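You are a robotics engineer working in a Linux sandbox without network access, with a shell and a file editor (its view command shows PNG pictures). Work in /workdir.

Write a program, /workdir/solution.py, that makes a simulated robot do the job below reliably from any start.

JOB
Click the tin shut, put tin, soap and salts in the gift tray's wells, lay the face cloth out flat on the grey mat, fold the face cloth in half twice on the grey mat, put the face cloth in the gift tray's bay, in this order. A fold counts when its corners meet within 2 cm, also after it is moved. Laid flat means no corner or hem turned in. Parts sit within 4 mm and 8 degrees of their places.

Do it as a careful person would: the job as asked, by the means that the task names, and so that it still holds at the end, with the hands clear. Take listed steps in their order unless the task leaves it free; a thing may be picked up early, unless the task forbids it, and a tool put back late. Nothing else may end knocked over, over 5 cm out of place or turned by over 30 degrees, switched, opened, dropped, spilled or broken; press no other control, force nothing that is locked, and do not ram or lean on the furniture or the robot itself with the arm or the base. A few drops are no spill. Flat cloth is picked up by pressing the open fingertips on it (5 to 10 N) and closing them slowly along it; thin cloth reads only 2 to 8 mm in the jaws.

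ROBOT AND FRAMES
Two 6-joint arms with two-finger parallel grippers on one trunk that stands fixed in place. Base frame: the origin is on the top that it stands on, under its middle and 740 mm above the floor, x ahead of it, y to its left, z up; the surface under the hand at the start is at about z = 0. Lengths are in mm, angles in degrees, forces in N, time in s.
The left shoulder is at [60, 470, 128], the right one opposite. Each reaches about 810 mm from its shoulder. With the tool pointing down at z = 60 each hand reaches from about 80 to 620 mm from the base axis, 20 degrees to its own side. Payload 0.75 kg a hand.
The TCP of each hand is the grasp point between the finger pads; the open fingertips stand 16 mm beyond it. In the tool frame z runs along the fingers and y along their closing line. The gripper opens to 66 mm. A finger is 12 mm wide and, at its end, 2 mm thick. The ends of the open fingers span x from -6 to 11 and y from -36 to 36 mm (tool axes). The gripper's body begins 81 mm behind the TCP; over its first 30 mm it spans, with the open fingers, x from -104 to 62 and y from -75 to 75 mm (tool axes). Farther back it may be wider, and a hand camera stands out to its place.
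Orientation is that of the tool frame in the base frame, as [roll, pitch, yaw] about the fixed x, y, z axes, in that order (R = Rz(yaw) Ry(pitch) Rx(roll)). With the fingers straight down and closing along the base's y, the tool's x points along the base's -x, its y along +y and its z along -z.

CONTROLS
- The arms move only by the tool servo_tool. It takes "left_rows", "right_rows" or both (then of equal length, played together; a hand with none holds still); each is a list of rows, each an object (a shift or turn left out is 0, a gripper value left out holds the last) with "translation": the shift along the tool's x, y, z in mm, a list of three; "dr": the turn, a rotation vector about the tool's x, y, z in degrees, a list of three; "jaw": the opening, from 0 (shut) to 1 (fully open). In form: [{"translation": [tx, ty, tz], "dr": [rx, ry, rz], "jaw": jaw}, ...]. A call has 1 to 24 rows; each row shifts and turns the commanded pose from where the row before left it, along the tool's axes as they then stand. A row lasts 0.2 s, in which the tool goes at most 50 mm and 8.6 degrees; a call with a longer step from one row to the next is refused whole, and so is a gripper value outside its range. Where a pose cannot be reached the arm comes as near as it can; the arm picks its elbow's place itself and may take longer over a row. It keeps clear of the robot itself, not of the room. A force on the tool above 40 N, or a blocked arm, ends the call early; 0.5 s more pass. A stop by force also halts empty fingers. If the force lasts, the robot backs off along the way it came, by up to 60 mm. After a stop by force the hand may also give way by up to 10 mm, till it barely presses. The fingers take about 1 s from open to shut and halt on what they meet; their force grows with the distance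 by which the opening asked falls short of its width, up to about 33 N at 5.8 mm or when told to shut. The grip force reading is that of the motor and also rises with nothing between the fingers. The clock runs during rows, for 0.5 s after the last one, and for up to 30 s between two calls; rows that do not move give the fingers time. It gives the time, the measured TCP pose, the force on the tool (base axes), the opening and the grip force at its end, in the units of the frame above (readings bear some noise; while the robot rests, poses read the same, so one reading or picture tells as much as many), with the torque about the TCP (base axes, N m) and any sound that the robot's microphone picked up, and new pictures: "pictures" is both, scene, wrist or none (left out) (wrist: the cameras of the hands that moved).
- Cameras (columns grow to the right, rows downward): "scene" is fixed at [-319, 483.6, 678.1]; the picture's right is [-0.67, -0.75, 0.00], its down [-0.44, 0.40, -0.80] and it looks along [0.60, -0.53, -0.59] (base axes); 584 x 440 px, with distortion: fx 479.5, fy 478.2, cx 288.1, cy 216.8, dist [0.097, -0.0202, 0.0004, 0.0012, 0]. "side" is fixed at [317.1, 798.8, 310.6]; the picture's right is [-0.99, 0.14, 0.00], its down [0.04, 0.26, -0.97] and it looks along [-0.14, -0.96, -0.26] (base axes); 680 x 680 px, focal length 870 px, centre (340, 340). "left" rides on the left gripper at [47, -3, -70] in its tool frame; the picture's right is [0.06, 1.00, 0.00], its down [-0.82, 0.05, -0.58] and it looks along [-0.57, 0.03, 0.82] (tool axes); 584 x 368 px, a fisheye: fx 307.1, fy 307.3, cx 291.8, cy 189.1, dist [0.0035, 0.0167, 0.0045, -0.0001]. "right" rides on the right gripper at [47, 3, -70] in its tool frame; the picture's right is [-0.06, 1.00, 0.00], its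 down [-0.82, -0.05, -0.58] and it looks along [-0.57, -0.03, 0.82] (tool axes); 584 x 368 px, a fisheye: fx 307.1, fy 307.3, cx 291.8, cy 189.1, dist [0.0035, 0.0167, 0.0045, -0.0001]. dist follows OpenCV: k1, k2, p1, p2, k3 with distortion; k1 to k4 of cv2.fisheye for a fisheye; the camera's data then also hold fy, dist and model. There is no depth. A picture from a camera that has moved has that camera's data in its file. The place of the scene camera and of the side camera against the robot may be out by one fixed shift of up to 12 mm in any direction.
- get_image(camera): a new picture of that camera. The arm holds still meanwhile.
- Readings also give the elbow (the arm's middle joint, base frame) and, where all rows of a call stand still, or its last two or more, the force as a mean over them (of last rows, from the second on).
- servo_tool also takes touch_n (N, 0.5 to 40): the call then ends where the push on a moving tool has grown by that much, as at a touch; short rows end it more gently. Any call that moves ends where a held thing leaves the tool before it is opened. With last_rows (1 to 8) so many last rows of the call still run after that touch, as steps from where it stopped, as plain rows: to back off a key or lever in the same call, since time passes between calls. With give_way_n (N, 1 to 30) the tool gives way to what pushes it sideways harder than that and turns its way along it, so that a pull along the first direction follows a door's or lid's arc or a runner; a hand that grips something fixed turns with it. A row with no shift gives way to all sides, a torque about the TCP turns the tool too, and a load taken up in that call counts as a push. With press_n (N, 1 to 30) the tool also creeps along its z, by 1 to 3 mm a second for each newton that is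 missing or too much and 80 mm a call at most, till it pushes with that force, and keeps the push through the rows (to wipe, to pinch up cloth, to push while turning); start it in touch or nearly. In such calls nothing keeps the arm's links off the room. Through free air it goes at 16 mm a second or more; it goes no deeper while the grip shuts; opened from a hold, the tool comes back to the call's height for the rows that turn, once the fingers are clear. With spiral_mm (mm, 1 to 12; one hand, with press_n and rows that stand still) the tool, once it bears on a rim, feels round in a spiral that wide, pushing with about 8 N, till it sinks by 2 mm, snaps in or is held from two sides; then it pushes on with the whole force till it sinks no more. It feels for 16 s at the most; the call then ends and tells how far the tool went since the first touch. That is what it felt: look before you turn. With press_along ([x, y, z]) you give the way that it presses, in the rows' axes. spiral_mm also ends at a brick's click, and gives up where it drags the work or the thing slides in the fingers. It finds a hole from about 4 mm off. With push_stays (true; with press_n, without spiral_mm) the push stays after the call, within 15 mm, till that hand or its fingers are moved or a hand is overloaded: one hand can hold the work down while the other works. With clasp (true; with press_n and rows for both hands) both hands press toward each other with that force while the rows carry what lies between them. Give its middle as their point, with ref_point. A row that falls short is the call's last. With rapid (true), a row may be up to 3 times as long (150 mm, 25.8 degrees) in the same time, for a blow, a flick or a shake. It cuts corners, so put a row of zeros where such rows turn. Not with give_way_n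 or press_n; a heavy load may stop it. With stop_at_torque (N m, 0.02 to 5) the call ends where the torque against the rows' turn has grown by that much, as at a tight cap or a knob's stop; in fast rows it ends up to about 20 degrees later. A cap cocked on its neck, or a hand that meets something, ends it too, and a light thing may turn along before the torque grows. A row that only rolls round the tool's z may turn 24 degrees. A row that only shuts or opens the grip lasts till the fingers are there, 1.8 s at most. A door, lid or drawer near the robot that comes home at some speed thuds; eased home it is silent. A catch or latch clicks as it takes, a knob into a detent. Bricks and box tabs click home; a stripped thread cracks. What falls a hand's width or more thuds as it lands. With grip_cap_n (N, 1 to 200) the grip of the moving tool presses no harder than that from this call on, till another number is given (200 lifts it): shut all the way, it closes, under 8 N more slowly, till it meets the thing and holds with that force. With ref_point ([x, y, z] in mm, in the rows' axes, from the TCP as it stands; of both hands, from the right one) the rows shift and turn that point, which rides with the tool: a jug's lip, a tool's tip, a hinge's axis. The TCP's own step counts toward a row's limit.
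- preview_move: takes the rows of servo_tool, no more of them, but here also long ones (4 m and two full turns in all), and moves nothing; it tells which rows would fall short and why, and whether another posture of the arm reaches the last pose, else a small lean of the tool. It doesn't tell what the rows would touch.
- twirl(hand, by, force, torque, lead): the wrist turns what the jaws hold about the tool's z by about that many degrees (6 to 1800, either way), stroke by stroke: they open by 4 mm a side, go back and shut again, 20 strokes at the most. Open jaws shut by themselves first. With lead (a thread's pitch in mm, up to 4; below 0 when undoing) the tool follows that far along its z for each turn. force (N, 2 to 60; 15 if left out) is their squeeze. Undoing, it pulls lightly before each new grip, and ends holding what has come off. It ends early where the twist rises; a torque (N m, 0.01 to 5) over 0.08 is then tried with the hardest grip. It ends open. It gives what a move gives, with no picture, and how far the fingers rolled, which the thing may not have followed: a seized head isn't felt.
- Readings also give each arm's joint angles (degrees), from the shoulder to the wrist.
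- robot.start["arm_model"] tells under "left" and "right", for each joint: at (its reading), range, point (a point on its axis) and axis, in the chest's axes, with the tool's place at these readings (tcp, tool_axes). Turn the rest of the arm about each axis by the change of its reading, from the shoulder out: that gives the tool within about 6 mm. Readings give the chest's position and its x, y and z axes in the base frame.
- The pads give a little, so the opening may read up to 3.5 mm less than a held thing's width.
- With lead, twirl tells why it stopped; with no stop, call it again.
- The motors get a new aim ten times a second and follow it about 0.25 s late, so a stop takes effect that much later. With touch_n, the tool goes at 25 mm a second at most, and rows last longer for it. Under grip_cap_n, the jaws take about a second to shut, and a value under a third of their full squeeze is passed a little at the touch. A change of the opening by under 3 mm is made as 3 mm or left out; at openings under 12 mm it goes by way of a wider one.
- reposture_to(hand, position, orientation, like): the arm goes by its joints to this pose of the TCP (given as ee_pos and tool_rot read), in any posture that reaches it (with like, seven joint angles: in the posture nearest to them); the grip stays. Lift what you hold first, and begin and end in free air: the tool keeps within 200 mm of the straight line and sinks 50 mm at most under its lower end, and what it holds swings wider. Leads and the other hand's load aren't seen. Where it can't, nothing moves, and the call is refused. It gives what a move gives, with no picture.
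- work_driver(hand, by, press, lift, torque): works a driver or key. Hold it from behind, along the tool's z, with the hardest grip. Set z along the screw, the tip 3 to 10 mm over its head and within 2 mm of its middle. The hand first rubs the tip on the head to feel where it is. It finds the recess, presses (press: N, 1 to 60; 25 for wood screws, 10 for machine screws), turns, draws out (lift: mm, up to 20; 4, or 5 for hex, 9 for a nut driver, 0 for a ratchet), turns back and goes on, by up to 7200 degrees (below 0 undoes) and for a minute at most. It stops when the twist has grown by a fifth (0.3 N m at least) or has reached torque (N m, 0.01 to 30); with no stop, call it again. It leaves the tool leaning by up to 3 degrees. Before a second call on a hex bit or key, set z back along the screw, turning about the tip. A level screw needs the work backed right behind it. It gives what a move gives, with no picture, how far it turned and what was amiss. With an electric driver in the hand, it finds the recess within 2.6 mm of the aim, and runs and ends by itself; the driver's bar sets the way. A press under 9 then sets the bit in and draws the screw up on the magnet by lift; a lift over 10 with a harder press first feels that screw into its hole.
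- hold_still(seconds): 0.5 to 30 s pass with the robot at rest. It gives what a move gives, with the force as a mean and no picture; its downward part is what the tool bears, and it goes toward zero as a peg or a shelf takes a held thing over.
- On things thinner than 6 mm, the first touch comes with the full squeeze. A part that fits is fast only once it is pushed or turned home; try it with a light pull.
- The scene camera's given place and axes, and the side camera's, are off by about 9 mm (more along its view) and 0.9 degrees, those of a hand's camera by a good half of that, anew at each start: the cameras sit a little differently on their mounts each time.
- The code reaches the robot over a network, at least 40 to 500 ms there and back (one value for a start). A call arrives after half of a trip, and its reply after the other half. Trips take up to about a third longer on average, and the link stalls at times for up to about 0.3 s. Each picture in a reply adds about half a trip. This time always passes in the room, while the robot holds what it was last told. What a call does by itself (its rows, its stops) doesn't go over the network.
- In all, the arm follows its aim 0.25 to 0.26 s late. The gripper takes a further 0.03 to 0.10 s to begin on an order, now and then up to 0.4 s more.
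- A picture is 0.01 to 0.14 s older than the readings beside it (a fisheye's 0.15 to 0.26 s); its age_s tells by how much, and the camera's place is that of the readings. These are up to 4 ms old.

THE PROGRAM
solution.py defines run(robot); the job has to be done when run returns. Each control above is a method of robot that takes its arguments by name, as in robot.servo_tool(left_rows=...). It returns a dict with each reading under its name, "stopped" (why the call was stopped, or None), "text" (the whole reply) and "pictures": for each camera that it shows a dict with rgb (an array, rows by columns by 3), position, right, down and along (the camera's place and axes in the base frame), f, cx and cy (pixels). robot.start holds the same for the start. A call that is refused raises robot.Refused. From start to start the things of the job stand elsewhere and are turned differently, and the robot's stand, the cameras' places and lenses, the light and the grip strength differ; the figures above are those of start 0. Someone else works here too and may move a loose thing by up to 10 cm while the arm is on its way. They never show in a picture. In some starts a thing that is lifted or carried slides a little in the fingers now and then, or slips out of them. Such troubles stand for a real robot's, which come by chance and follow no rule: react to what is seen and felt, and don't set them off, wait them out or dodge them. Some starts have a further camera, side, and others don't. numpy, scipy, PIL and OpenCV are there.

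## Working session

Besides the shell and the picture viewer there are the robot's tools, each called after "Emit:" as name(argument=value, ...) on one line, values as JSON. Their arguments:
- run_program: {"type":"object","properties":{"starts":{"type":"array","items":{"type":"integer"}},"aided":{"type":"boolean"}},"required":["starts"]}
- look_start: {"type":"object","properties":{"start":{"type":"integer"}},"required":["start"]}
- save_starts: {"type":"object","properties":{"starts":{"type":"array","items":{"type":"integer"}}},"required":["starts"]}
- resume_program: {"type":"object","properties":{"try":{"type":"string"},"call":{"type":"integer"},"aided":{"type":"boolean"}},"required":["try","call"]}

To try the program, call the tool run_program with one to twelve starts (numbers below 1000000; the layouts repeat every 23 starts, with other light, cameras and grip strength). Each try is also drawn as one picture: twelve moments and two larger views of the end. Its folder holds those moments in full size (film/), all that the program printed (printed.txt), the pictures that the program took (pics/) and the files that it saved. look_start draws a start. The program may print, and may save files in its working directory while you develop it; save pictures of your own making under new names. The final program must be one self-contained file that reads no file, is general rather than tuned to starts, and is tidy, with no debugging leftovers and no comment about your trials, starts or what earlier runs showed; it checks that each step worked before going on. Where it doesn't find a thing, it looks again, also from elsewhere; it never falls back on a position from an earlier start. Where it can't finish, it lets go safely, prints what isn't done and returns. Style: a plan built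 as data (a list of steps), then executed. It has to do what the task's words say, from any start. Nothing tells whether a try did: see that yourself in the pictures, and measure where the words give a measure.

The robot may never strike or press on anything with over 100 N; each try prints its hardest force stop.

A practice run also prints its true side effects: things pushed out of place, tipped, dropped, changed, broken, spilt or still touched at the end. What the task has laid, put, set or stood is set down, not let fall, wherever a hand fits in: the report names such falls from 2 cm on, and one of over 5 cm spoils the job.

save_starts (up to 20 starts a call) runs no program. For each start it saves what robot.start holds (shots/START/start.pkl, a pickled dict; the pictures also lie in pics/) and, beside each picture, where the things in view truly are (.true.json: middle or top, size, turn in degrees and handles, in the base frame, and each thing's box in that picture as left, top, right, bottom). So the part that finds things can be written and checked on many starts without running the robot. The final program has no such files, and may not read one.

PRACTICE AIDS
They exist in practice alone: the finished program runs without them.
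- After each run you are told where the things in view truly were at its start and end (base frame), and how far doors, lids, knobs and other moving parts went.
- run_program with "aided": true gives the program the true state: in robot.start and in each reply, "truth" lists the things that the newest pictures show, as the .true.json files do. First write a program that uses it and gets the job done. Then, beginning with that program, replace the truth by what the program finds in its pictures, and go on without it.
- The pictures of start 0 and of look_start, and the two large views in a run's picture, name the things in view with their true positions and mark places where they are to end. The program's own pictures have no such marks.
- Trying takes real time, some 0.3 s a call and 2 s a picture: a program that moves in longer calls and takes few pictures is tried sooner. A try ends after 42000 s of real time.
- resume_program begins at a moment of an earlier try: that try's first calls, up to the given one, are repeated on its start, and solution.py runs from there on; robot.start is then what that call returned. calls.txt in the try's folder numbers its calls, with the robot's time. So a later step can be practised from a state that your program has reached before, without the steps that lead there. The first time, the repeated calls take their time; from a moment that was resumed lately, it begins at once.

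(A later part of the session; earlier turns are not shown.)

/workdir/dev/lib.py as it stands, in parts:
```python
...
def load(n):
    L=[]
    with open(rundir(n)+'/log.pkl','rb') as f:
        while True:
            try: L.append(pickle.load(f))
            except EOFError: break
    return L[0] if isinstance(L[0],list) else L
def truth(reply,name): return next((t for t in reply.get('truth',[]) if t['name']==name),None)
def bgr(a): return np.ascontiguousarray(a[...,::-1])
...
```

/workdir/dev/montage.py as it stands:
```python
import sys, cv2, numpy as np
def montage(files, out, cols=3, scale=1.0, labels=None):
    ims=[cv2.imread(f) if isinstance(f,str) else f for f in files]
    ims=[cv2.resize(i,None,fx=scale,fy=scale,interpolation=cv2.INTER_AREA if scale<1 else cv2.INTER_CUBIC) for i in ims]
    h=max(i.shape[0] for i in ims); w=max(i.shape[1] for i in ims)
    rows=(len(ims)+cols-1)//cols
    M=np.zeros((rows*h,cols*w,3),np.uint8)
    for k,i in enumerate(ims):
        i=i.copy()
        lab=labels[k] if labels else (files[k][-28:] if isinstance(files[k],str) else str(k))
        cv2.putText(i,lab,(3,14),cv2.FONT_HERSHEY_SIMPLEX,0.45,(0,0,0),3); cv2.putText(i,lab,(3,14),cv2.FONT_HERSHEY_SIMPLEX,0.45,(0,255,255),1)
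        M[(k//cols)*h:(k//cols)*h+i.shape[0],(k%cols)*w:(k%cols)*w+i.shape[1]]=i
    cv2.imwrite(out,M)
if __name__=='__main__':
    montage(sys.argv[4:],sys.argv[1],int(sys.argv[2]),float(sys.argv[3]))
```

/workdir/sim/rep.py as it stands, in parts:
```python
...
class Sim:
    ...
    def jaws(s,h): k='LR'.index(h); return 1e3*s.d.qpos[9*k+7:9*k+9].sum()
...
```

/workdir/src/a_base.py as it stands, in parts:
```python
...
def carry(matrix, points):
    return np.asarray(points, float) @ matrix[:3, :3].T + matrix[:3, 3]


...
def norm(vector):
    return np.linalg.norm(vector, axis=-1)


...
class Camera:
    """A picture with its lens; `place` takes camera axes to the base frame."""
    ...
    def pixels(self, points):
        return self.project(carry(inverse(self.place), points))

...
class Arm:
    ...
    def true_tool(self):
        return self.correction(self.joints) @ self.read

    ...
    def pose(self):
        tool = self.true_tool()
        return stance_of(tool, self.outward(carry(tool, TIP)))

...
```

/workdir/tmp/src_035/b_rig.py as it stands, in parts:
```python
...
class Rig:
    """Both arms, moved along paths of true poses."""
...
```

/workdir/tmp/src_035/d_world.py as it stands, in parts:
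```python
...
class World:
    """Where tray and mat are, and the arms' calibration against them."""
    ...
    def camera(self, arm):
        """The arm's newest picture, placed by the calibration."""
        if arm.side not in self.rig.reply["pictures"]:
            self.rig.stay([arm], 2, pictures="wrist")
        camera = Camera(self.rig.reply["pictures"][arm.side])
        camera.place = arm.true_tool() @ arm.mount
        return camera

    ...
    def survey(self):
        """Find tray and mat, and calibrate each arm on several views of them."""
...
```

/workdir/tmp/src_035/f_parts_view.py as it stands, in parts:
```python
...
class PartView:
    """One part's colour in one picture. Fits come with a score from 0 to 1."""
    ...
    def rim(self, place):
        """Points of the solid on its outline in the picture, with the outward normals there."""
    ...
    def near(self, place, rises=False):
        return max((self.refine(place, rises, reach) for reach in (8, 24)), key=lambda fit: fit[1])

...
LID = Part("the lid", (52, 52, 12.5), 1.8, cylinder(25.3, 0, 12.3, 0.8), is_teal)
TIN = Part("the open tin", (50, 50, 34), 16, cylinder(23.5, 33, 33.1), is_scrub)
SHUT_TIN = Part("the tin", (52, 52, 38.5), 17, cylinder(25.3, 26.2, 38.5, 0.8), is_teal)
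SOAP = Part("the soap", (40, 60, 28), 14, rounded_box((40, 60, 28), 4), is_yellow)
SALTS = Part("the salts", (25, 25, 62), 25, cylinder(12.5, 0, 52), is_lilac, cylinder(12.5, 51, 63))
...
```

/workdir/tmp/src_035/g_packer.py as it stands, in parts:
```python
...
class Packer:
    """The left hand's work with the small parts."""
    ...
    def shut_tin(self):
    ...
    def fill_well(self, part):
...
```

View /workdir/runs/042_start46/film.png

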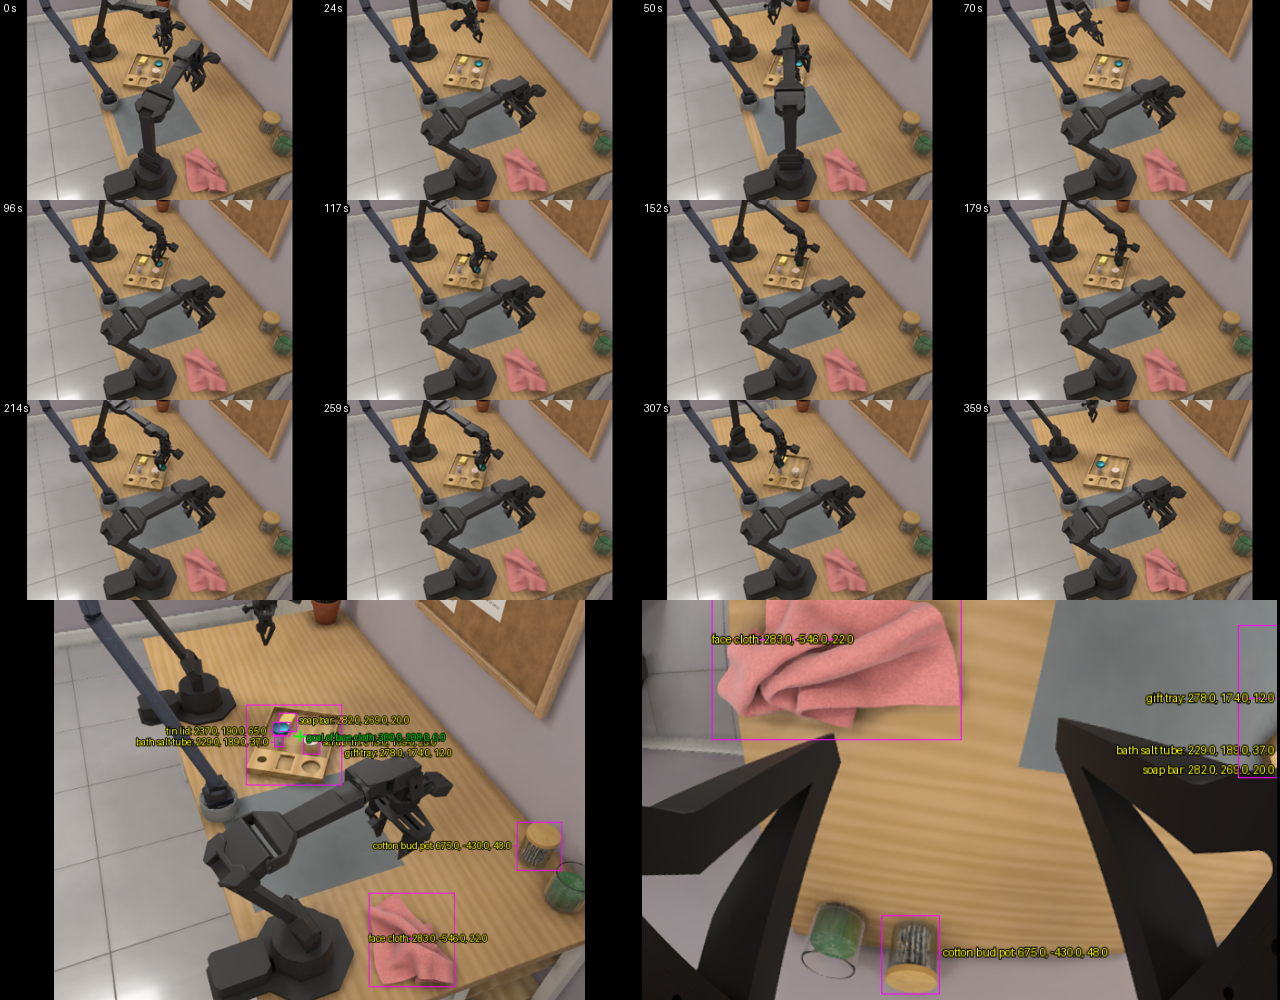

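```bash
cd /workdir; cat dev/lib.py | cut -c1-220; cat > tmp/a.py <<'E'
exec(open('/workdir/dev/lib.py').read())
L=load('/workdir/runs/042_start46'); ims=[];labs=[]
for i in (19,20,26,27,46,47):
    rgb=L[i]['out']['pictures']['left']['rgb']; ims.append(bgr(rgb)); labs.append(str(i))
for i,f in ((19,is_lilac),(26,is_teal),(27,is_teal)):
    rgb=L[i]['out']['pictures']['left']['rgb']; ims.append(cv2.cvtColor((f(rgb)*255).astype(np.uint8),cv2.COLOR_GRAY2BGR)); labs.append(str(i))
montage(ims,'/workdir/tmp/m1.png',3,0.9,labs)
E
python3 tmp/a.py; grep -h "in jaws" runs/042_*/trace.txt | awk '{print $3}' | sort | uniq -c
```

```text
import os
if os.path.exists('/workdir/tmp/m1.png'): os.remove('/workdir/tmp/m1.png')
import sys,glob,pickle,json; sys.path.insert(0,'/workdir/dev')
for _f in sorted(glob.glob('/workdir/src/[a-y]_*.py')): exec(compile(open(_f).read(),_f,'exec'))
from montage import montage
np.set_printoptions(suppress=True,linewidth=200,precision=2)
def rundir(n): return glob.glob('/workdir/runs/%03d_*'%n)[0] if isinstance(n,int) else n
def load(n):
    L=[]
    with open(rundir(n)+'/log.pkl','rb') as f:
        while True:
            try: L.append(pickle.load(f))
            except EOFError: break
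    return L[0] if isinstance(L[0],list) else L
def truth(reply,name): return next((t for t in reply.get('truth',[]) if t['name']==name),None)
def bgr(a): return np.ascontiguousarray(a[...,::-1])
class FakeRobot:
    def __init__(s,start): s.start=start
def read_cal(path):
    return eval([l for l in open(path+'/trace.txt') if l.startswith('CAL')][-1][4:])
def cam_of(L,k,side,cal):
    arm=Arm(side,L[0]['out']); o,m=cal[side[0].upper()]; arm.offsets=np.array(o); arm.mount=np.array(m); arm.update(L[k]['out'])
    c=Camera(L[k]['out']['pictures'][side]); c.place=arm.true_tool()@arm.mount; return c
def draw_view(v,im=None):
    c=v.camera; im=bgr(c.rgb).copy() if im is None else im
    for p,o in zip(c.pixels(raised(v.outline,3)),v.open): 
        x,y=np.round(p).astype(int)
        if 0<=y<im.shape[0] and 0<=x<im.shape[1]: im[y,x]=(0,255,0) if o else (0,0,255)
    for k in v.corners():
        a,b=np.round(c.pixels(raised([k.point,k.inside(30)],3))).astype(int); cv2.line(im,tuple(a),tuple(b),(255,0,0),1); cv2.putText(im,'%.1f'%k.flaw,tuple(a),0,.45,(255,255,255),1)
    return im
      1 0.74
      1 0.76
      1 0.77
      2 0.82
      2 0.83
      2 0.88
      1 0.89
      3 0.90
      2 0.91
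      3 0.94
      4 0.95
     20 0.96
     30 0.97
     58 0.98
      9 0.99
```

View /workdir/tmp/m1.png

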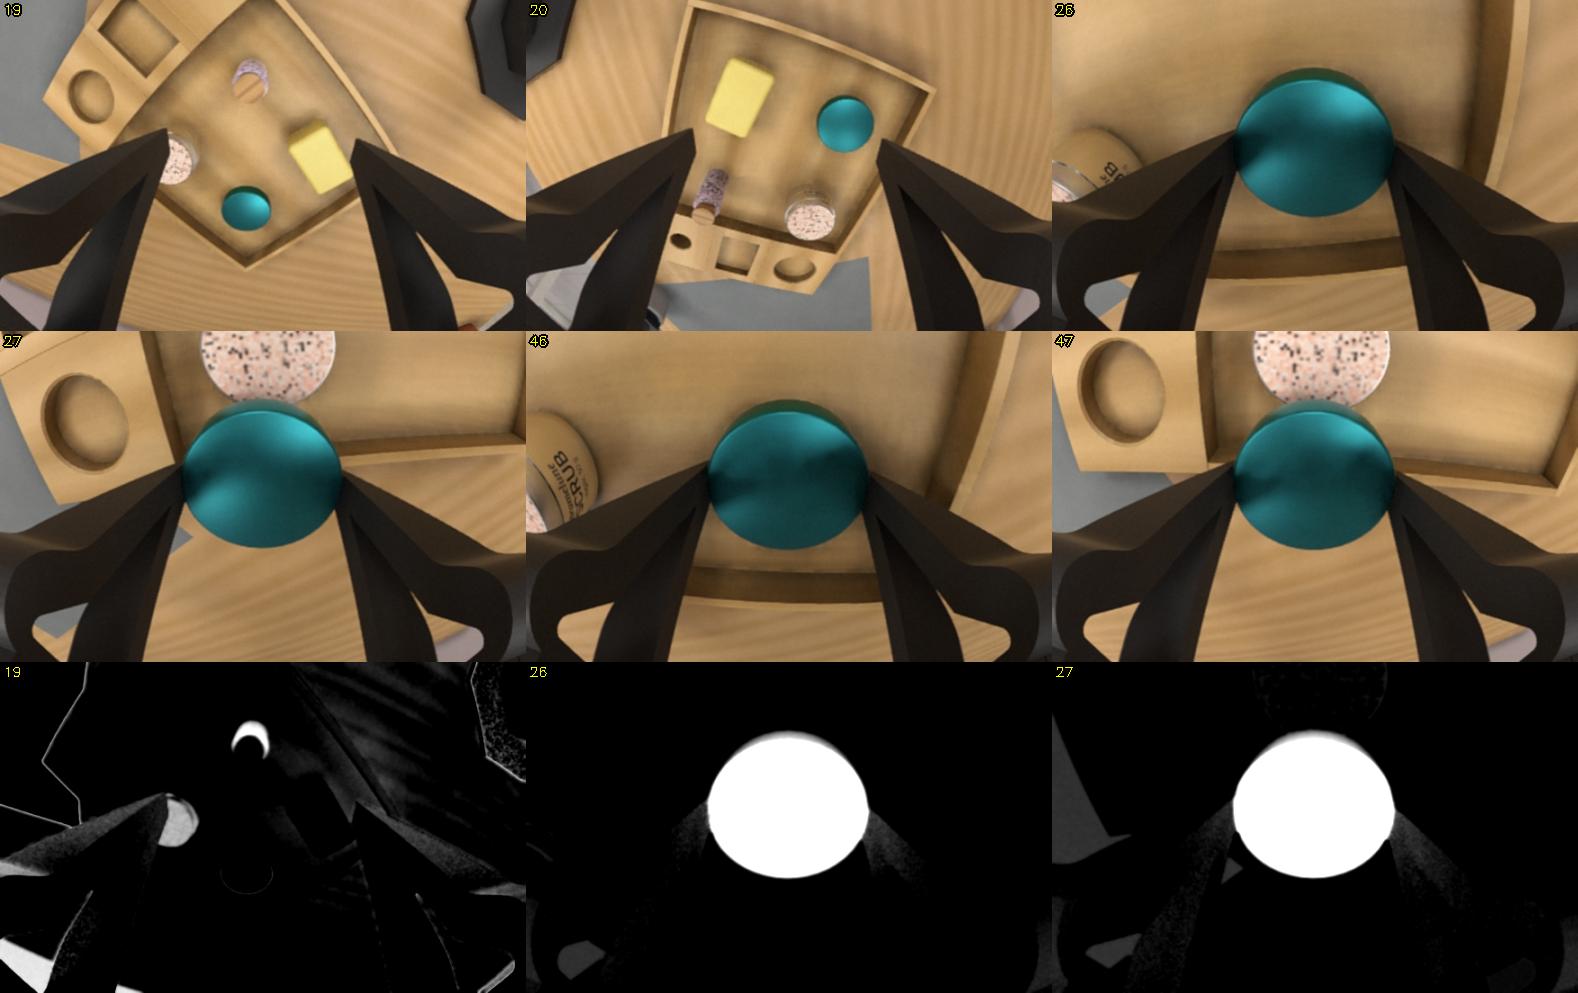

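```bash
cd /workdir; cat src/c_edges.py | sed -n 1,120p; sed -n 1,60p dev/t31.py | cut -c1-240
```

```text
# ---------------------------------------------------------------- known shapes in pictures

def line_edge(start, end, spacing):
    """Points along a line, each with the normal to its right: rows of x, y, nx, ny."""
    start, end = np.asarray(start, float), np.asarray(end, float)
    count = max(2, round(norm(end - start) / spacing))
    points = start + (end - start) * ((np.arange(count) + 0.5) / count)[:, None]
    return np.c_[points, np.tile(-across(unit(end - start)), (count, 1))]


def box_corners(centre, size):
    return np.asarray(centre, float) + np.array([[-1, -1], [1, -1], [1, 1], [-1, 1]]) * np.asarray(size) / 2


def box_edge(centre, size, spacing):
    corners = box_corners(centre, size)
    return np.vstack([line_edge(a, b, spacing)[1:-1] for a, b in zip(corners, np.roll(corners, -1, 0))])


def ring_edge(centre, radius, spacing):
    angles = np.linspace(0, 2 * np.pi, round(2 * np.pi * radius / spacing), endpoint=False)
    normals = np.c_[np.cos(angles), np.sin(angles)]
    return np.c_[np.asarray(centre) + radius * normals, normals]


def brightness(rgb):
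    return 100 * np.log(rgb[..., :2].astype(np.float32).mean(2) + 15)


def warmth(rgb):
    rgb = rgb.astype(np.float32)
    return 300 * (rgb[..., 0] - rgb[..., 2]) / (rgb.sum(2) + 20)


def robot_mask(rgb):
    """The robot's dark parts in a picture."""
    smooth = cv2.GaussianBlur(rgb, (0, 0), 1.2).astype(np.float32)
    top = smooth.max(2)
    dark = (top < 0.4 * np.percentile(top, 90)) & (smooth[..., 0] - smooth[..., 2] < 6 + 0.22 * top)
    return cv2.morphologyEx(dark.astype(np.uint8), cv2.MORPH_OPEN, np.ones((7, 7), np.uint8)) > 0


def clear_mask(rgb, margin=4, surely=False):
    """Where a picture shows the scene, clear of the robot and of the picture's border."""
    clear = np.pad(~robot_mask(rgb) | surely, 1)
    return ndimage.binary_erosion(clear, np.ones((3, 3)), margin)[1:-1, 1:-1]


def pinkness(rgb):
    """About 0.4 on the face cloth, 0 on grey and below 0 on wood; made up for where red is overexposed."""
    red, green, blue = np.moveaxis(np.log(cv2.GaussianBlur(rgb.astype(np.float32), (0, 0), 0.8) + 8), -1, 0)
    overexposed = np.clip((np.exp(red) - 246) / 12, 0, 1)
    return np.minimum(red - 2 * green + blue, 1.5 * (red - blue)) * (1 + 2 * overexposed)


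def cloth_mask(rgb):
    """The face cloth's pixels."""
    pink = (pinkness(rgb) > 0.18) & (rgb[..., 0] > 0.3 * np.percentile(rgb[..., 0], 90))
    return ndimage.binary_opening(pink, np.ones((2, 2)))


def cover(camera, points):
    """The pixels that the convex solid of these points covers."""
    hull = cv2.convexHull(np.round(8 * camera.pixels(points)).astype(np.int32))
    return cv2.fillConvexPoly(np.zeros(camera.rgb.shape[:2], np.uint8), hull, 1, shift=3) > 0


def box_mask(camera, place, size, height, margin):
    """The pixels that a box standing at `place` covers."""
    corners = box_corners((0, 0), np.asarray(size) + 2 * margin)
    rim = np.vstack([line_edge(a, b, 10) for a, b in zip(corners, np.roll(corners, -1, 0))])
    mask = np.zeros(camera.rgb.shape[:2], np.uint8)
    for z in (0, height):
        cv2.fillPoly(mask, [np.round(camera.pixels(carry(place, raised(rim, z)))).astype(np.int32)], 1)
    return mask > 0


def sample(image, pixels, order=1):
    return ndimage.map_coordinates(image, [pixels[..., 1], pixels[..., 0]], order=order)


def feel_edges(signal, clear, pixels, normals, reach):
    """For each pixel the steepest rise of the signal along its normal: the place and a weight."""
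    steps = np.arange(-reach - 1, reach + 1.01, 0.5)
    line = pixels[:, None] + steps[None, :, None] * normals[:, None]
    values = np.mean([sample(signal, line + side * across(normals)[:, None]) for side in (-1.5, 0, 1.5)], 0)
    rise = (values[:, 2:] - values[:, :-2]) * sample(clear.astype(np.uint8), line, 0)[:, 1:-1]
    best, index = rise[:, 1:-1].argmax(1) + 1, np.arange(len(pixels))
    before, peak, after = (rise[index, best + k] for k in (-1, 0, 1))
    good = (peak >= np.maximum(before, after)) & (peak > 1.2) & (before * after > 0)
    offset = steps[best + 1] + 0.25 * np.clip((before - after) / (before - 2 * peak + after - 1e-9), -1, 1)
    return pixels + offset[:, None] * normals, good * np.clip(peak / 6, 0, 1)


def picture_normals(project, points, normals, tangents):
    """Pixels of edge points and the edges' normals in the picture."""
    pixels = project(points)
    sideways = across(unit(project(points + 0.3 * tangents) - pixels))
    return pixels, sideways * np.sign(((project(points + 0.3 * normals) - pixels) * sideways).sum(1))[:, None]


class Fit:
    """A shape's frame in camera axes, with how sure it is and how much of the shape agreed."""

    def __init__(self, local, information, agreed, share):
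        self.local, self.information, self.agreed, self.share = local, information, agreed, share


class Edges:
    """Points on a thing's edges in its own frame; a picture's signal rises along their normals."""

    def __init__(self, points, normals, tangents, signal):
        self.points, self.normals, self.tangents, self.signal = points, normals, tangents, signal

    def fit(self, camera, place, reach=12, clear=None, flat=False):
        """Refine the thing's frame `place` against the picture: freely, or `flat` along the table."""
        signal = cv2.GaussianBlur(self.signal(camera.rgb), (0, 0), 0.7)
        clear = clear_mask(camera.rgb) if clear is None else clear
exec(open('/workdir/dev/lib.py').read())
# replay the parts' part of a logged run through the present code as far as the calls agree; prints the soap's scores
import builtins
class Replay:
    def __init__(s,L): s.L=[r for r in L[1:] if r['name']!='get_image']; s.start=L[0]['out']; s.i=0
    def __getattr__(s,name):
        def call(**kw):
            r=s.L[s.i]; s.i+=1
            if {k:len(v) for k,v in kw.items() if 'rows' in k}.keys()!={k:len(v) for k,v in r['kw'].items() if 'rows' in k}.keys() or kw.get('pictures')!=r['kw'].get('pictures'): raise EOFError
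            return r['out']
        return call
def print(*a,**k):
    if 'soap' in ' '.join(map(str,a[:2])): builtins.print(*a,end=' |')
for d in sys.argv[1:]:
    builtins.print('\n',d[-10:],end=' '); R=Replay(load(d)); W=World(Rig(R)); P=Packer(W)
    try: W.survey(); P.shut_tin(); P.fill_well(SHUT_TIN); P.fill_well(SOAP)
    except (EOFError,Trouble,IndexError) as e: builtins.print('END',R.i,repr(e),end='')
```

```bash
cd /workdir; cat > dev/t37.py <<'E'
exec(open('/workdir/dev/lib.py').read())
# replay logged runs and keep every in_jaws / spot input in tmp/jaws.pkl
import builtins
class Replay:
    def __init__(s,L): s.L=[r for r in L[1:] if r['name']!='get_image']; s.start=L[0]['out']; s.i=0
    def __getattr__(s,name):
        def call(**kw):
            r=s.L[s.i]; s.i+=1
            if {k:len(v) for k,v in kw.items() if 'rows' in k}.keys()!={k:len(v) for k,v in r['kw'].items() if 'rows' in k}.keys() or kw.get('pictures')!=r['kw'].get('pictures'): raise EOFError
            return r['out']
        return call
def print(*a,**k): pass
N={LID:'LID',TIN:'TIN',SHUT_TIN:'SHUT_TIN',SOAP:'SOAP',SALTS:'SALTS'}; J=[];S=[]
old=Packer.in_jaws; olds=Packer.spot
def new(s,part,local):
    r=old(s,part,local); J.append(dict(run=d[-11:],i=R.i,part=N[part],pic=s.rig.reply['pictures']['left'],mount=s.arm.mount,local=local,seen=r,first=part in s.places,tool=s.arm.true_tool(),truth=s.rig.reply.get('truth'))); return r
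def news(s,part,camera,hold=None):
    if s.arm.pose()[2]>130 and not(S and S[-1]['i']==R.i and S[-1]['run']==d[-11:]): S.append(dict(run=d[-11:],i=R.i,pic=s.rig.reply['pictures']['left'],place=camera.place,tray=s.world.tray,truth=s.rig.reply.get('truth'),parts=[N[p] for p in s.places]))
    return olds(s,part,camera,hold)
Packer.in_jaws=new; Packer.spot=news
for d in sys.argv[2:]:
    R=Replay(load(d)); W=World(Rig(R)); P=Packer(W)
    try: W.survey(); P.shut_tin(); P.fill_well(SHUT_TIN); P.fill_well(SOAP); P.fill_well(SALTS)
    except (EOFError,Trouble,IndexError) as e: builtins.print(d[-11:],'END',R.i,repr(e))
pickle.dump((J,S),open(sys.argv[1],'wb')); builtins.print(len(J),len(S))
E
time (python3 dev/t37.py tmp/jaws_a.pkl runs/042_* & python3 dev/t37.py tmp/jaws_b.pkl runs/035_* ; wait)
```

```text
035_start28 END 91 EOFError()
035_start32 END 73 EOFError()
035_start35 END 53 EOFError()
116 21
042_start46 END 124 Trouble('the lid could not be found')
139 28
real	2m47.553s
user	5m14.779s
sys	0m1.614s
```

```bash
cd /workdir; cat > dev/t38.py <<'E'
exec(open('/workdir/dev/lib.py').read())
J=sum((pickle.load(open('/workdir/tmp/jaws_%s.pkl'%k,'rb'))[0] for k in 'ab'),[]); G=globals()
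ims=[];labs=[]
for j in J:
    part=G[j['part']]; c=Camera(j['pic']); c.place=j['mount']; v=PartView(part,c)
    if j['first']: nominal=j['local']
    place,score=v.near(nominal,rises=True); j['fit']=(place-nominal)[:3,3]; j['score']=score
    if len(sys.argv)>1 and (score<0.92 or norm(j['fit'][[0,2]])>2.5): print(j['run'],j['i'],j['part'],j['first'],'%.2f'%score,j['fit'])
    if score<0.92 and len(ims)<12:
        im=bgr(c.rgb).copy(); im[~v.clear]=im[~v.clear]//2+[90,0,90]
        for p in c.pixels(carry(place,v.rim(place)[0])): cv2.circle(im,tuple(np.round(p).astype(int)),1,(0,0,255),-1)
        ims.append(im[30:290,160:420]); labs.append('%s %d %.2f'%(j['run'][-7:],j['i'],score))
for name in ('LID','SHUT_TIN','SOAP','SALTS'):
    for first in (True,False):
        F=np.array([j['fit'] for j in J if j['part']==name and j['first']==first and j['score']>0.92]); print(name,first,len(F),np.median(F,0),F.std(0))
if ims: montage(ims,'/workdir/tmp/m1.png',6,1.0,labs)
E
python3 dev/t38.py 1
```

```text
042_start46 26 LID True 0.83 [-1.89 -0.62  1.76]
042_start46 46 LID True 0.74 [-2.41 -1.56  2.78]
042_start46 53 LID False 0.90 [-0.65  0.52  2.34]
042_start46 54 LID False 0.90 [-0.91 -0.47  2.8 ]
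042_start46 65 LID True 0.82 [-2.   -0.55  1.73]
042_start46 72 LID False 0.95 [-0.02  0.02  2.56]
042_start46 73 LID False 0.88 [-0.55 -1.19  3.03]
042_start46 84 LID True 0.83 [-2.05 -0.54  1.58]
042_start46 92 LID False 0.90 [-0.4  -1.17  2.52]
042_start46 103 LID True 0.77 [-2.49 -1.17  2.69]
042_start46 110 LID False 0.82 [-1.77 -0.76  6.45]
042_start46 111 LID False 0.91 [ 0.09 -0.71 -7.64]
042_start47 30 LID False 0.98 [-0.2  -0.02  5.94]
042_start47 31 LID False 0.98 [-0.32  0.02  6.12]
042_start47 79 SALTS True 0.96 [ 0.22  0.41 -3.53]
042_start49 58 SOAP False 0.76 [ 0.24  0.04 24.02]
042_start49 66 SOAP True 0.97 [-1.96 -0.05 11.3 ]
042_start49 67 SOAP False 0.97 [-1.69 -0.06 11.1 ]
042_start49 72 SOAP False 0.96 [-3.88 -0.5   8.29]
042_start49 73 SOAP False 0.96 [-4.18 -0.41  8.13]
042_start49 83 SOAP True 0.96 [-2.04  0.09 10.97]
042_start49 84 SOAP False 0.97 [-0.96  0.04 10.08]
042_start49 89 SOAP False 0.97 [-0.86  0.06  9.81]
042_start49 94 SOAP False 0.97 [-0.89  0.04  9.75]
042_start49 99 SOAP False 0.97 [-0.75  0.07  9.58]
042_start49 104 SOAP False 0.97 [-1.06  0.06  9.86]
042_start51 37 LID True 0.98 [ 1.67  0.06 -2.38]
042_start51 38 LID False 0.98 [ 1.79 -0.08 -2.61]
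042_start51 39 LID False 0.98 [ 1.61  0.03 -2.41]
042_start51 57 SHUT_TIN True 0.98 [ 1.68 -0.13 -2.14]
042_start51 58 SHUT_TIN False 0.98 [ 1.69 -0.02 -2.18]
042_start51 87 SALTS True 0.96 [ 0.9  -0.02 -3.19]
042_start52 29 LID True 0.99 [ 1.48  0.08 -2.29]
042_start52 30 LID False 0.98 [ 1.72 -0.03 -2.43]
042_start52 31 LID False 0.98 [ 1.54  0.02 -2.23]
042_start52 49 SHUT_TIN True 0.98 [ 1.95 -0.04 -2.1 ]
042_start52 50 SHUT_TIN False 0.98 [ 1.88 -0.16 -1.9 ]
042_start53 75 SALTS True 0.97 [ 1.42  0.07 -3.14]
042_start54 80 SALTS True 0.96 [ 0.38 -0.21 -3.25]
042_start55 24 LID False 0.91 [-0.64 -0.37  0.66]
042_start55 72 SALTS True 0.96 [ 0.96  0.12 -3.33]
042_start57 72 SALTS True 0.94 [ 0.98 -0.04 -2.98]
042_start57 73 SALTS False 0.91 [0.8  0.08 0.01]
042_start58 72 SALTS True 0.96 [ 0.67  0.04 -2.61]
042_start59 73 SALTS False 0.95 [0.71 0.04 5.12]
042_start59 74 SALTS False 0.96 [0.66 0.02 4.23]
042_start59 85 SALTS True 0.88 [ 1.15 -0.02 -3.31]
042_start65 45 SHUT_TIN True 0.98 [ 1.33  0.16 -2.2 ]
042_start65 76 SALTS True 0.95 [ 0.96 -0.19 -3.36]
035_start23 26 LID True 0.88 [-1.01 -1.21  1.63]
035_start23 45 LID True 0.88 [-2.11  0.06  0.78]
035_start23 53 LID False 0.96 [-0.38 -0.11  2.75]
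035_start23 87 SOAP False 0.11 [ 19.08  16.16 -63.72]
035_start23 110 SALTS True 0.96 [ 0.47  0.01 -2.78]
035_start24 76 SALTS True 0.97 [ 0.86  0.25 -3.03]
035_start26 24 LID False 0.90 [-1.33 -0.18  0.72]
035_start26 72 SALTS True 0.97 [ 1.13  0.1  -3.78]
035_start26 73 SALTS False 0.97 [ 1.37 -0.   -2.99]
035_start26 79 SALTS False 0.97 [ 1.26  0.06 -2.6 ]
035_start29 29 LID True 0.98 [ 1.59  0.05 -2.56]
035_start29 30 LID False 0.98 [ 1.68 -0.   -2.62]
035_start29 31 LID False 0.98 [ 1.61  0.03 -2.55]
035_start29 49 SHUT_TIN True 0.98 [ 1.98  0.06 -2.23]
035_start29 50 SHUT_TIN False 0.98 [ 1.94 -0.   -2.03]
035_start29 56 SHUT_TIN False 0.98 [ 1.95 -0.   -2.06]
035_start30 72 SALTS True 0.95 [ 0.93  0.19 -3.2 ]
035_start31 79 SALTS True 0.95 [ 0.37  0.28 -2.66]
035_start32 24 LID False 0.88 [-0.99 -0.16  0.65]
035_start32 42 SHUT_TIN True 0.98 [ 1.73  0.08 -1.83]
035_start32 64 SOAP False 0.97 [ 0.61 -0.06  7.31]
035_start32 65 SOAP False 0.98 [ 0.18 -0.07  7.77]
035_start34 78 SALTS True 0.93 [ 1.49 -0.39 -3.86]
035_start34 79 SALTS False 0.91 [ 1.16 -0.39 -1.29]
035_start42 45 SHUT_TIN True 0.98 [ 1.72  0.05 -2.22]
035_start42 46 SHUT_TIN False 0.98 [ 1.64  0.02 -1.97]
035_start42 76 SALTS True 0.97 [ 0.42  0.17 -3.14]
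LID True 22 [ 0.84  0.01 -1.33] [0.71 0.09 0.68]
LID False 63 [ 0.87 -0.02 -1.22] [0.64 0.13 1.67]
SHUT_TIN True 23 [ 1.33 -0.04 -1.2 ] [0.43 0.1  0.63]
SHUT_TIN False 24 [ 1.32 -0.01 -1.25] [0.44 0.08 0.55]
SOAP True 27 [-0.25  0.05  0.73] [0.5  0.11 2.75]
SOAP False 34 [-0.09  0.05  0.93] [1.04 0.16 3.93]
SALTS True 20 [ 0.7   0.05 -3.09] [0.35 0.19 0.56]
SALTS False 21 [ 0.68  0.04 -1.27] [0.34 0.14 1.92]
```

View /workdir/tmp/m1.png

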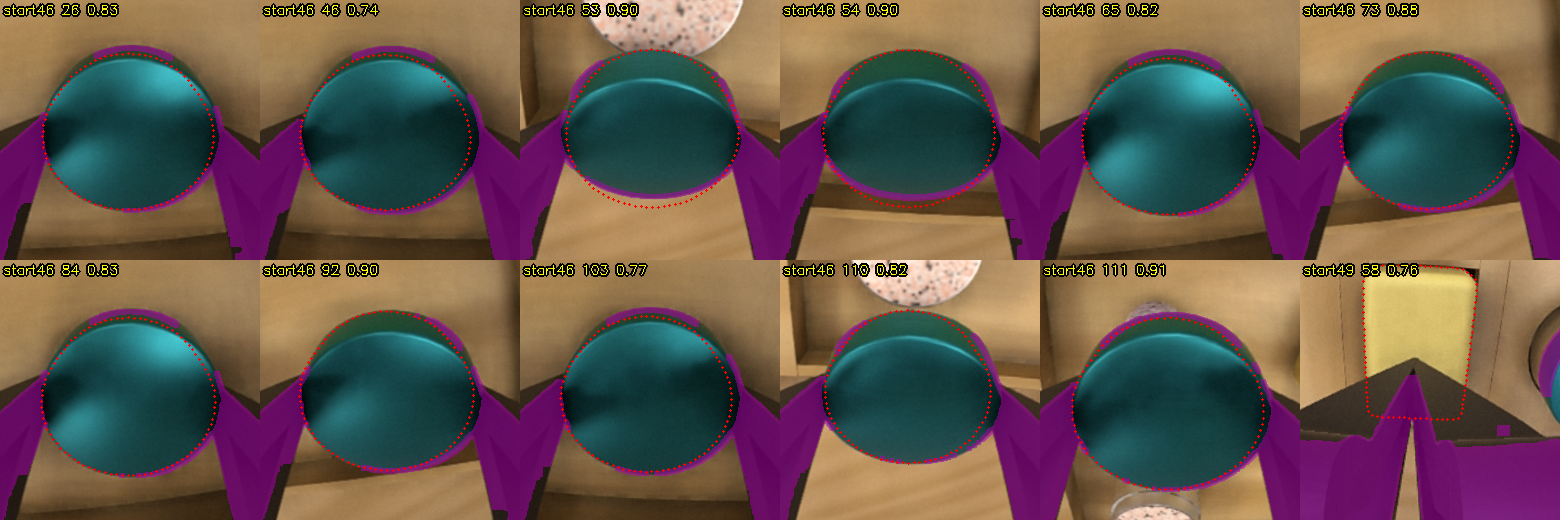

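```bash
cd /workdir; cp -r src tmp/src_049; grep -n "robot_mask\|\.spot(" src/*.py; cut -c1-150 runs/042_start49/trace.txt | grep -v "adjust\|   tray" | sed -n '/^#55 /,/^#68 /p'; python3 - <<'E'
exec(open('/workdir/dev/lib.py').read())
L=load('/workdir/runs/042_start49')
for i in range(55,112):
    t=truth(L[i]['out'],'soap bar'); y=truth(L[i]['out'],'gift tray')
    if t and y: print(i,t['centre'],y['centre'])
E
```

```text
src/c_edges.py:37:def robot_mask(rgb):
src/c_edges.py:47:    clear = np.pad(~robot_mask(rgb) | surely, 1)
src/g_packer.py:72:                    if self.tray_seen and self.spot(part, camera):
src/g_packer.py:159:            if not self.spot(part, self.picture()) or norm((self.places[part] - before)[:2, 3]) > (4 if close else 15):
src/g_packer.py:253:            if not (self.spot(TIN, camera, hold) if part is LID else self.tray_seen) or (touched and slid > 2.5):
#55 t146.0 w448 L [172.2 163.4  47.7] F[ 1. -2.  2.] g60.2/0  
#56 t147.2 w451 L [171.6 164.3  43.6] F[ 1. -2.  4.] g60.2/0  
#57 t148.9 w458 L [171.2 164.8  42.2] F[ 1. -3.  7.] g39.2/29 ['left'] 
   in jaws 0.98 [ 0.1 -0.1  0.5] 39.2
#58 t153.9 w475 L [359.2 181.5  74.1] F[-0. -0. -0.] g0.0/18 ['left'] stopped in row 17 (left hand): the held thing left the tool; the commanded pose 
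   in jaws 0.76 [ 0.2  0.2 23.5] 0.0
#59 t155.5 w478 L [356.7 183.6 111.6] F[-0. -0. -5.] g65.9/0  
! again the soap
#60 t158.1 w484 L [143.1 204.  171.5] F[ 3. -7.  1.] g65.9/0 ['left'] 
   spot the soap 0.82 [  7.6 103.8  24. ]
   spot the salts 0.94 [50.5 15.6  6. ]
#61 t161.0 w493 L [352.3 179.9 101.4] F[-2.  1.  2.] g65.9/0 ['left'] 
   spot the soap 0.85 [  9.6 104.9  24. ]
#62 t162.9 w498 L [359.6 179.2  79.8] F[ 2. -1.  3.] g65.9/0 ['left'] 
   spot the soap 0.84 [ 10.2 104.5  24. ]
#63 t164.6 w501 L [358.6 180.   65.1] F[ 1. -2.  3.] g59.9/0  
#64 t165.8 w504 L [357.9 180.6  60.8] F[ 2. -2.  2.] g59.9/0  
#65 t167.0 w506 L [358.8 180.3  56.6] F[ 1. -0.  3.] g59.9/0  
#66 t168.8 w514 L [359.7 181.3  55.9] F[ 2. -2.  5.] g39.2/29 ['left'] 
   in jaws 0.97 [-2.  -0.  11.3] 39.2
#67 t171.0 w525 L [359.6 183.4  66.3] F[ 1. -2. -3.] g39.2/29 ['left'] 
   in jaws 0.97 [ 0.3 -0.  -0.2] 39.2
#68 t172.5 w530 L [362.3 182.7  66.4] F[-1.  1. -0.] g39.2/29  
55 [164.0, 155.0, 20.0] [250.0, 194.0, 12.0]
56 [164.0, 155.0, 20.0] [250.0, 194.0, 12.0]
57 [164.0, 156.0, 20.0] [250.0, 194.0, 12.0]
58 [354.0, 175.0, 28.0] [250.0, 194.0, 12.0]
59 [354.0, 175.0, 28.0] [250.0, 194.0, 12.0]
60 [354.0, 175.0, 28.0] [250.0, 194.0, 12.0]
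61 [354.0, 175.0, 28.0] [250.0, 194.0, 12.0]
62 [354.0, 175.0, 28.0] [250.0, 194.0, 12.0]
63 [354.0, 175.0, 28.0] [250.0, 194.0, 12.0]
64 [354.0, 175.0, 28.0] [250.0, 194.0, 12.0]
65 [354.0, 175.0, 28.0] [250.0, 194.0, 12.0]
66 [354.0, 175.0, 28.0] [250.0, 194.0, 12.0]
67 [355.0, 177.0, 39.0] [250.0, 194.0, 12.0]
68 [358.0, 176.0, 39.0] [250.0, 194.0, 12.0]
69 [357.0, 175.0, 37.0] [250.0, 194.0, 12.0]
70 [357.0, 175.0, 33.0] [250.0, 194.0, 12.0]
71 [357.0, 174.0, 33.0] [250.0, 194.0, 12.0]
72 [359.0, 177.0, 34.0] [250.0, 194.0, 12.0]
73 [198.0, 227.0, 42.0] [98.0, 241.0, 12.0]
74 [194.0, 226.0, 28.0] [91.0, 242.0, 12.0]
75 [194.0, 226.0, 28.0] [91.0, 242.0, 12.0]
76 [194.0, 226.0, 28.0] [91.0, 242.0, 12.0]
77 [194.0, 226.0, 28.0] [91.0, 242.0, 12.0]
78 [194.0, 226.0, 28.0] [91.0, 242.0, 12.0]
79 [194.0, 226.0, 28.0] [91.0, 242.0, 12.0]
80 [194.0, 226.0, 28.0] [91.0, 242.0, 12.0]
81 [194.0, 226.0, 28.0] [91.0, 242.0, 12.0]
82 [194.0, 226.0, 28.0] [91.0, 242.0, 12.0]
83 [194.0, 225.0, 28.0] [91.0, 242.0, 12.0]
84 [195.0, 227.0, 44.0] [91.0, 242.0, 12.0]
85 [196.0, 227.0, 37.0] [91.0, 242.0, 12.0]
86 [197.0, 226.0, 33.0] [91.0, 242.0, 12.0]
87 [197.0, 226.0, 29.0] [91.0, 242.0, 12.0]
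88 [197.0, 225.0, 28.0] [91.0, 242.0, 12.0]
89 [197.0, 227.0, 37.0] [91.0, 243.0, 12.0]
90 [197.0, 227.0, 37.0] [91.0, 243.0, 12.0]
91 [197.0, 226.0, 32.0] [91.0, 243.0, 12.0]
92 [197.0, 227.0, 29.0] [91.0, 243.0, 12.0]
93 [197.0, 226.0, 28.0] [91.0, 242.0, 12.0]
94 [197.0, 225.0, 38.0] [91.0, 242.0, 12.0]
95 [197.0, 225.0, 38.0] [91.0, 242.0, 12.0]
96 [197.0, 226.0, 33.0] [91.0, 242.0, 12.0]
97 [197.0, 227.0, 30.0] [91.0, 243.0, 12.0]
98 [197.0, 226.0, 28.0] [91.0, 243.0, 12.0]
99 [197.0, 227.0, 38.0] [91.0, 243.0, 12.0]
100 [197.0, 226.0, 37.0] [91.0, 242.0, 12.0]
101 [198.0, 227.0, 33.0] [91.0, 242.0, 12.0]
102 [198.0, 227.0, 30.0] [91.0, 242.0, 12.0]
103 [197.0, 226.0, 28.0] [91.0, 242.0, 12.0]
104 [53.0, 246.0, 37.0] [91.0, 242.0, 12.0]
105 [53.0, 249.0, 20.0] [91.0, 242.0, 12.0]
106 [53.0, 249.0, 20.0] [91.0, 242.0, 12.0]
107 [53.0, 249.0, 20.0] [91.0, 242.0, 12.0]
108 [53.0, 249.0, 20.0] [91.0, 242.0, 12.0]
109 [53.0, 249.0, 20.0] [91.0, 242.0, 12.0]
110 [53.0, 249.0, 20.0] [91.0, 242.0, 12.0]
111 [53.0, 249.0, 20.0] [91.0, 242.0, 12.0]
```

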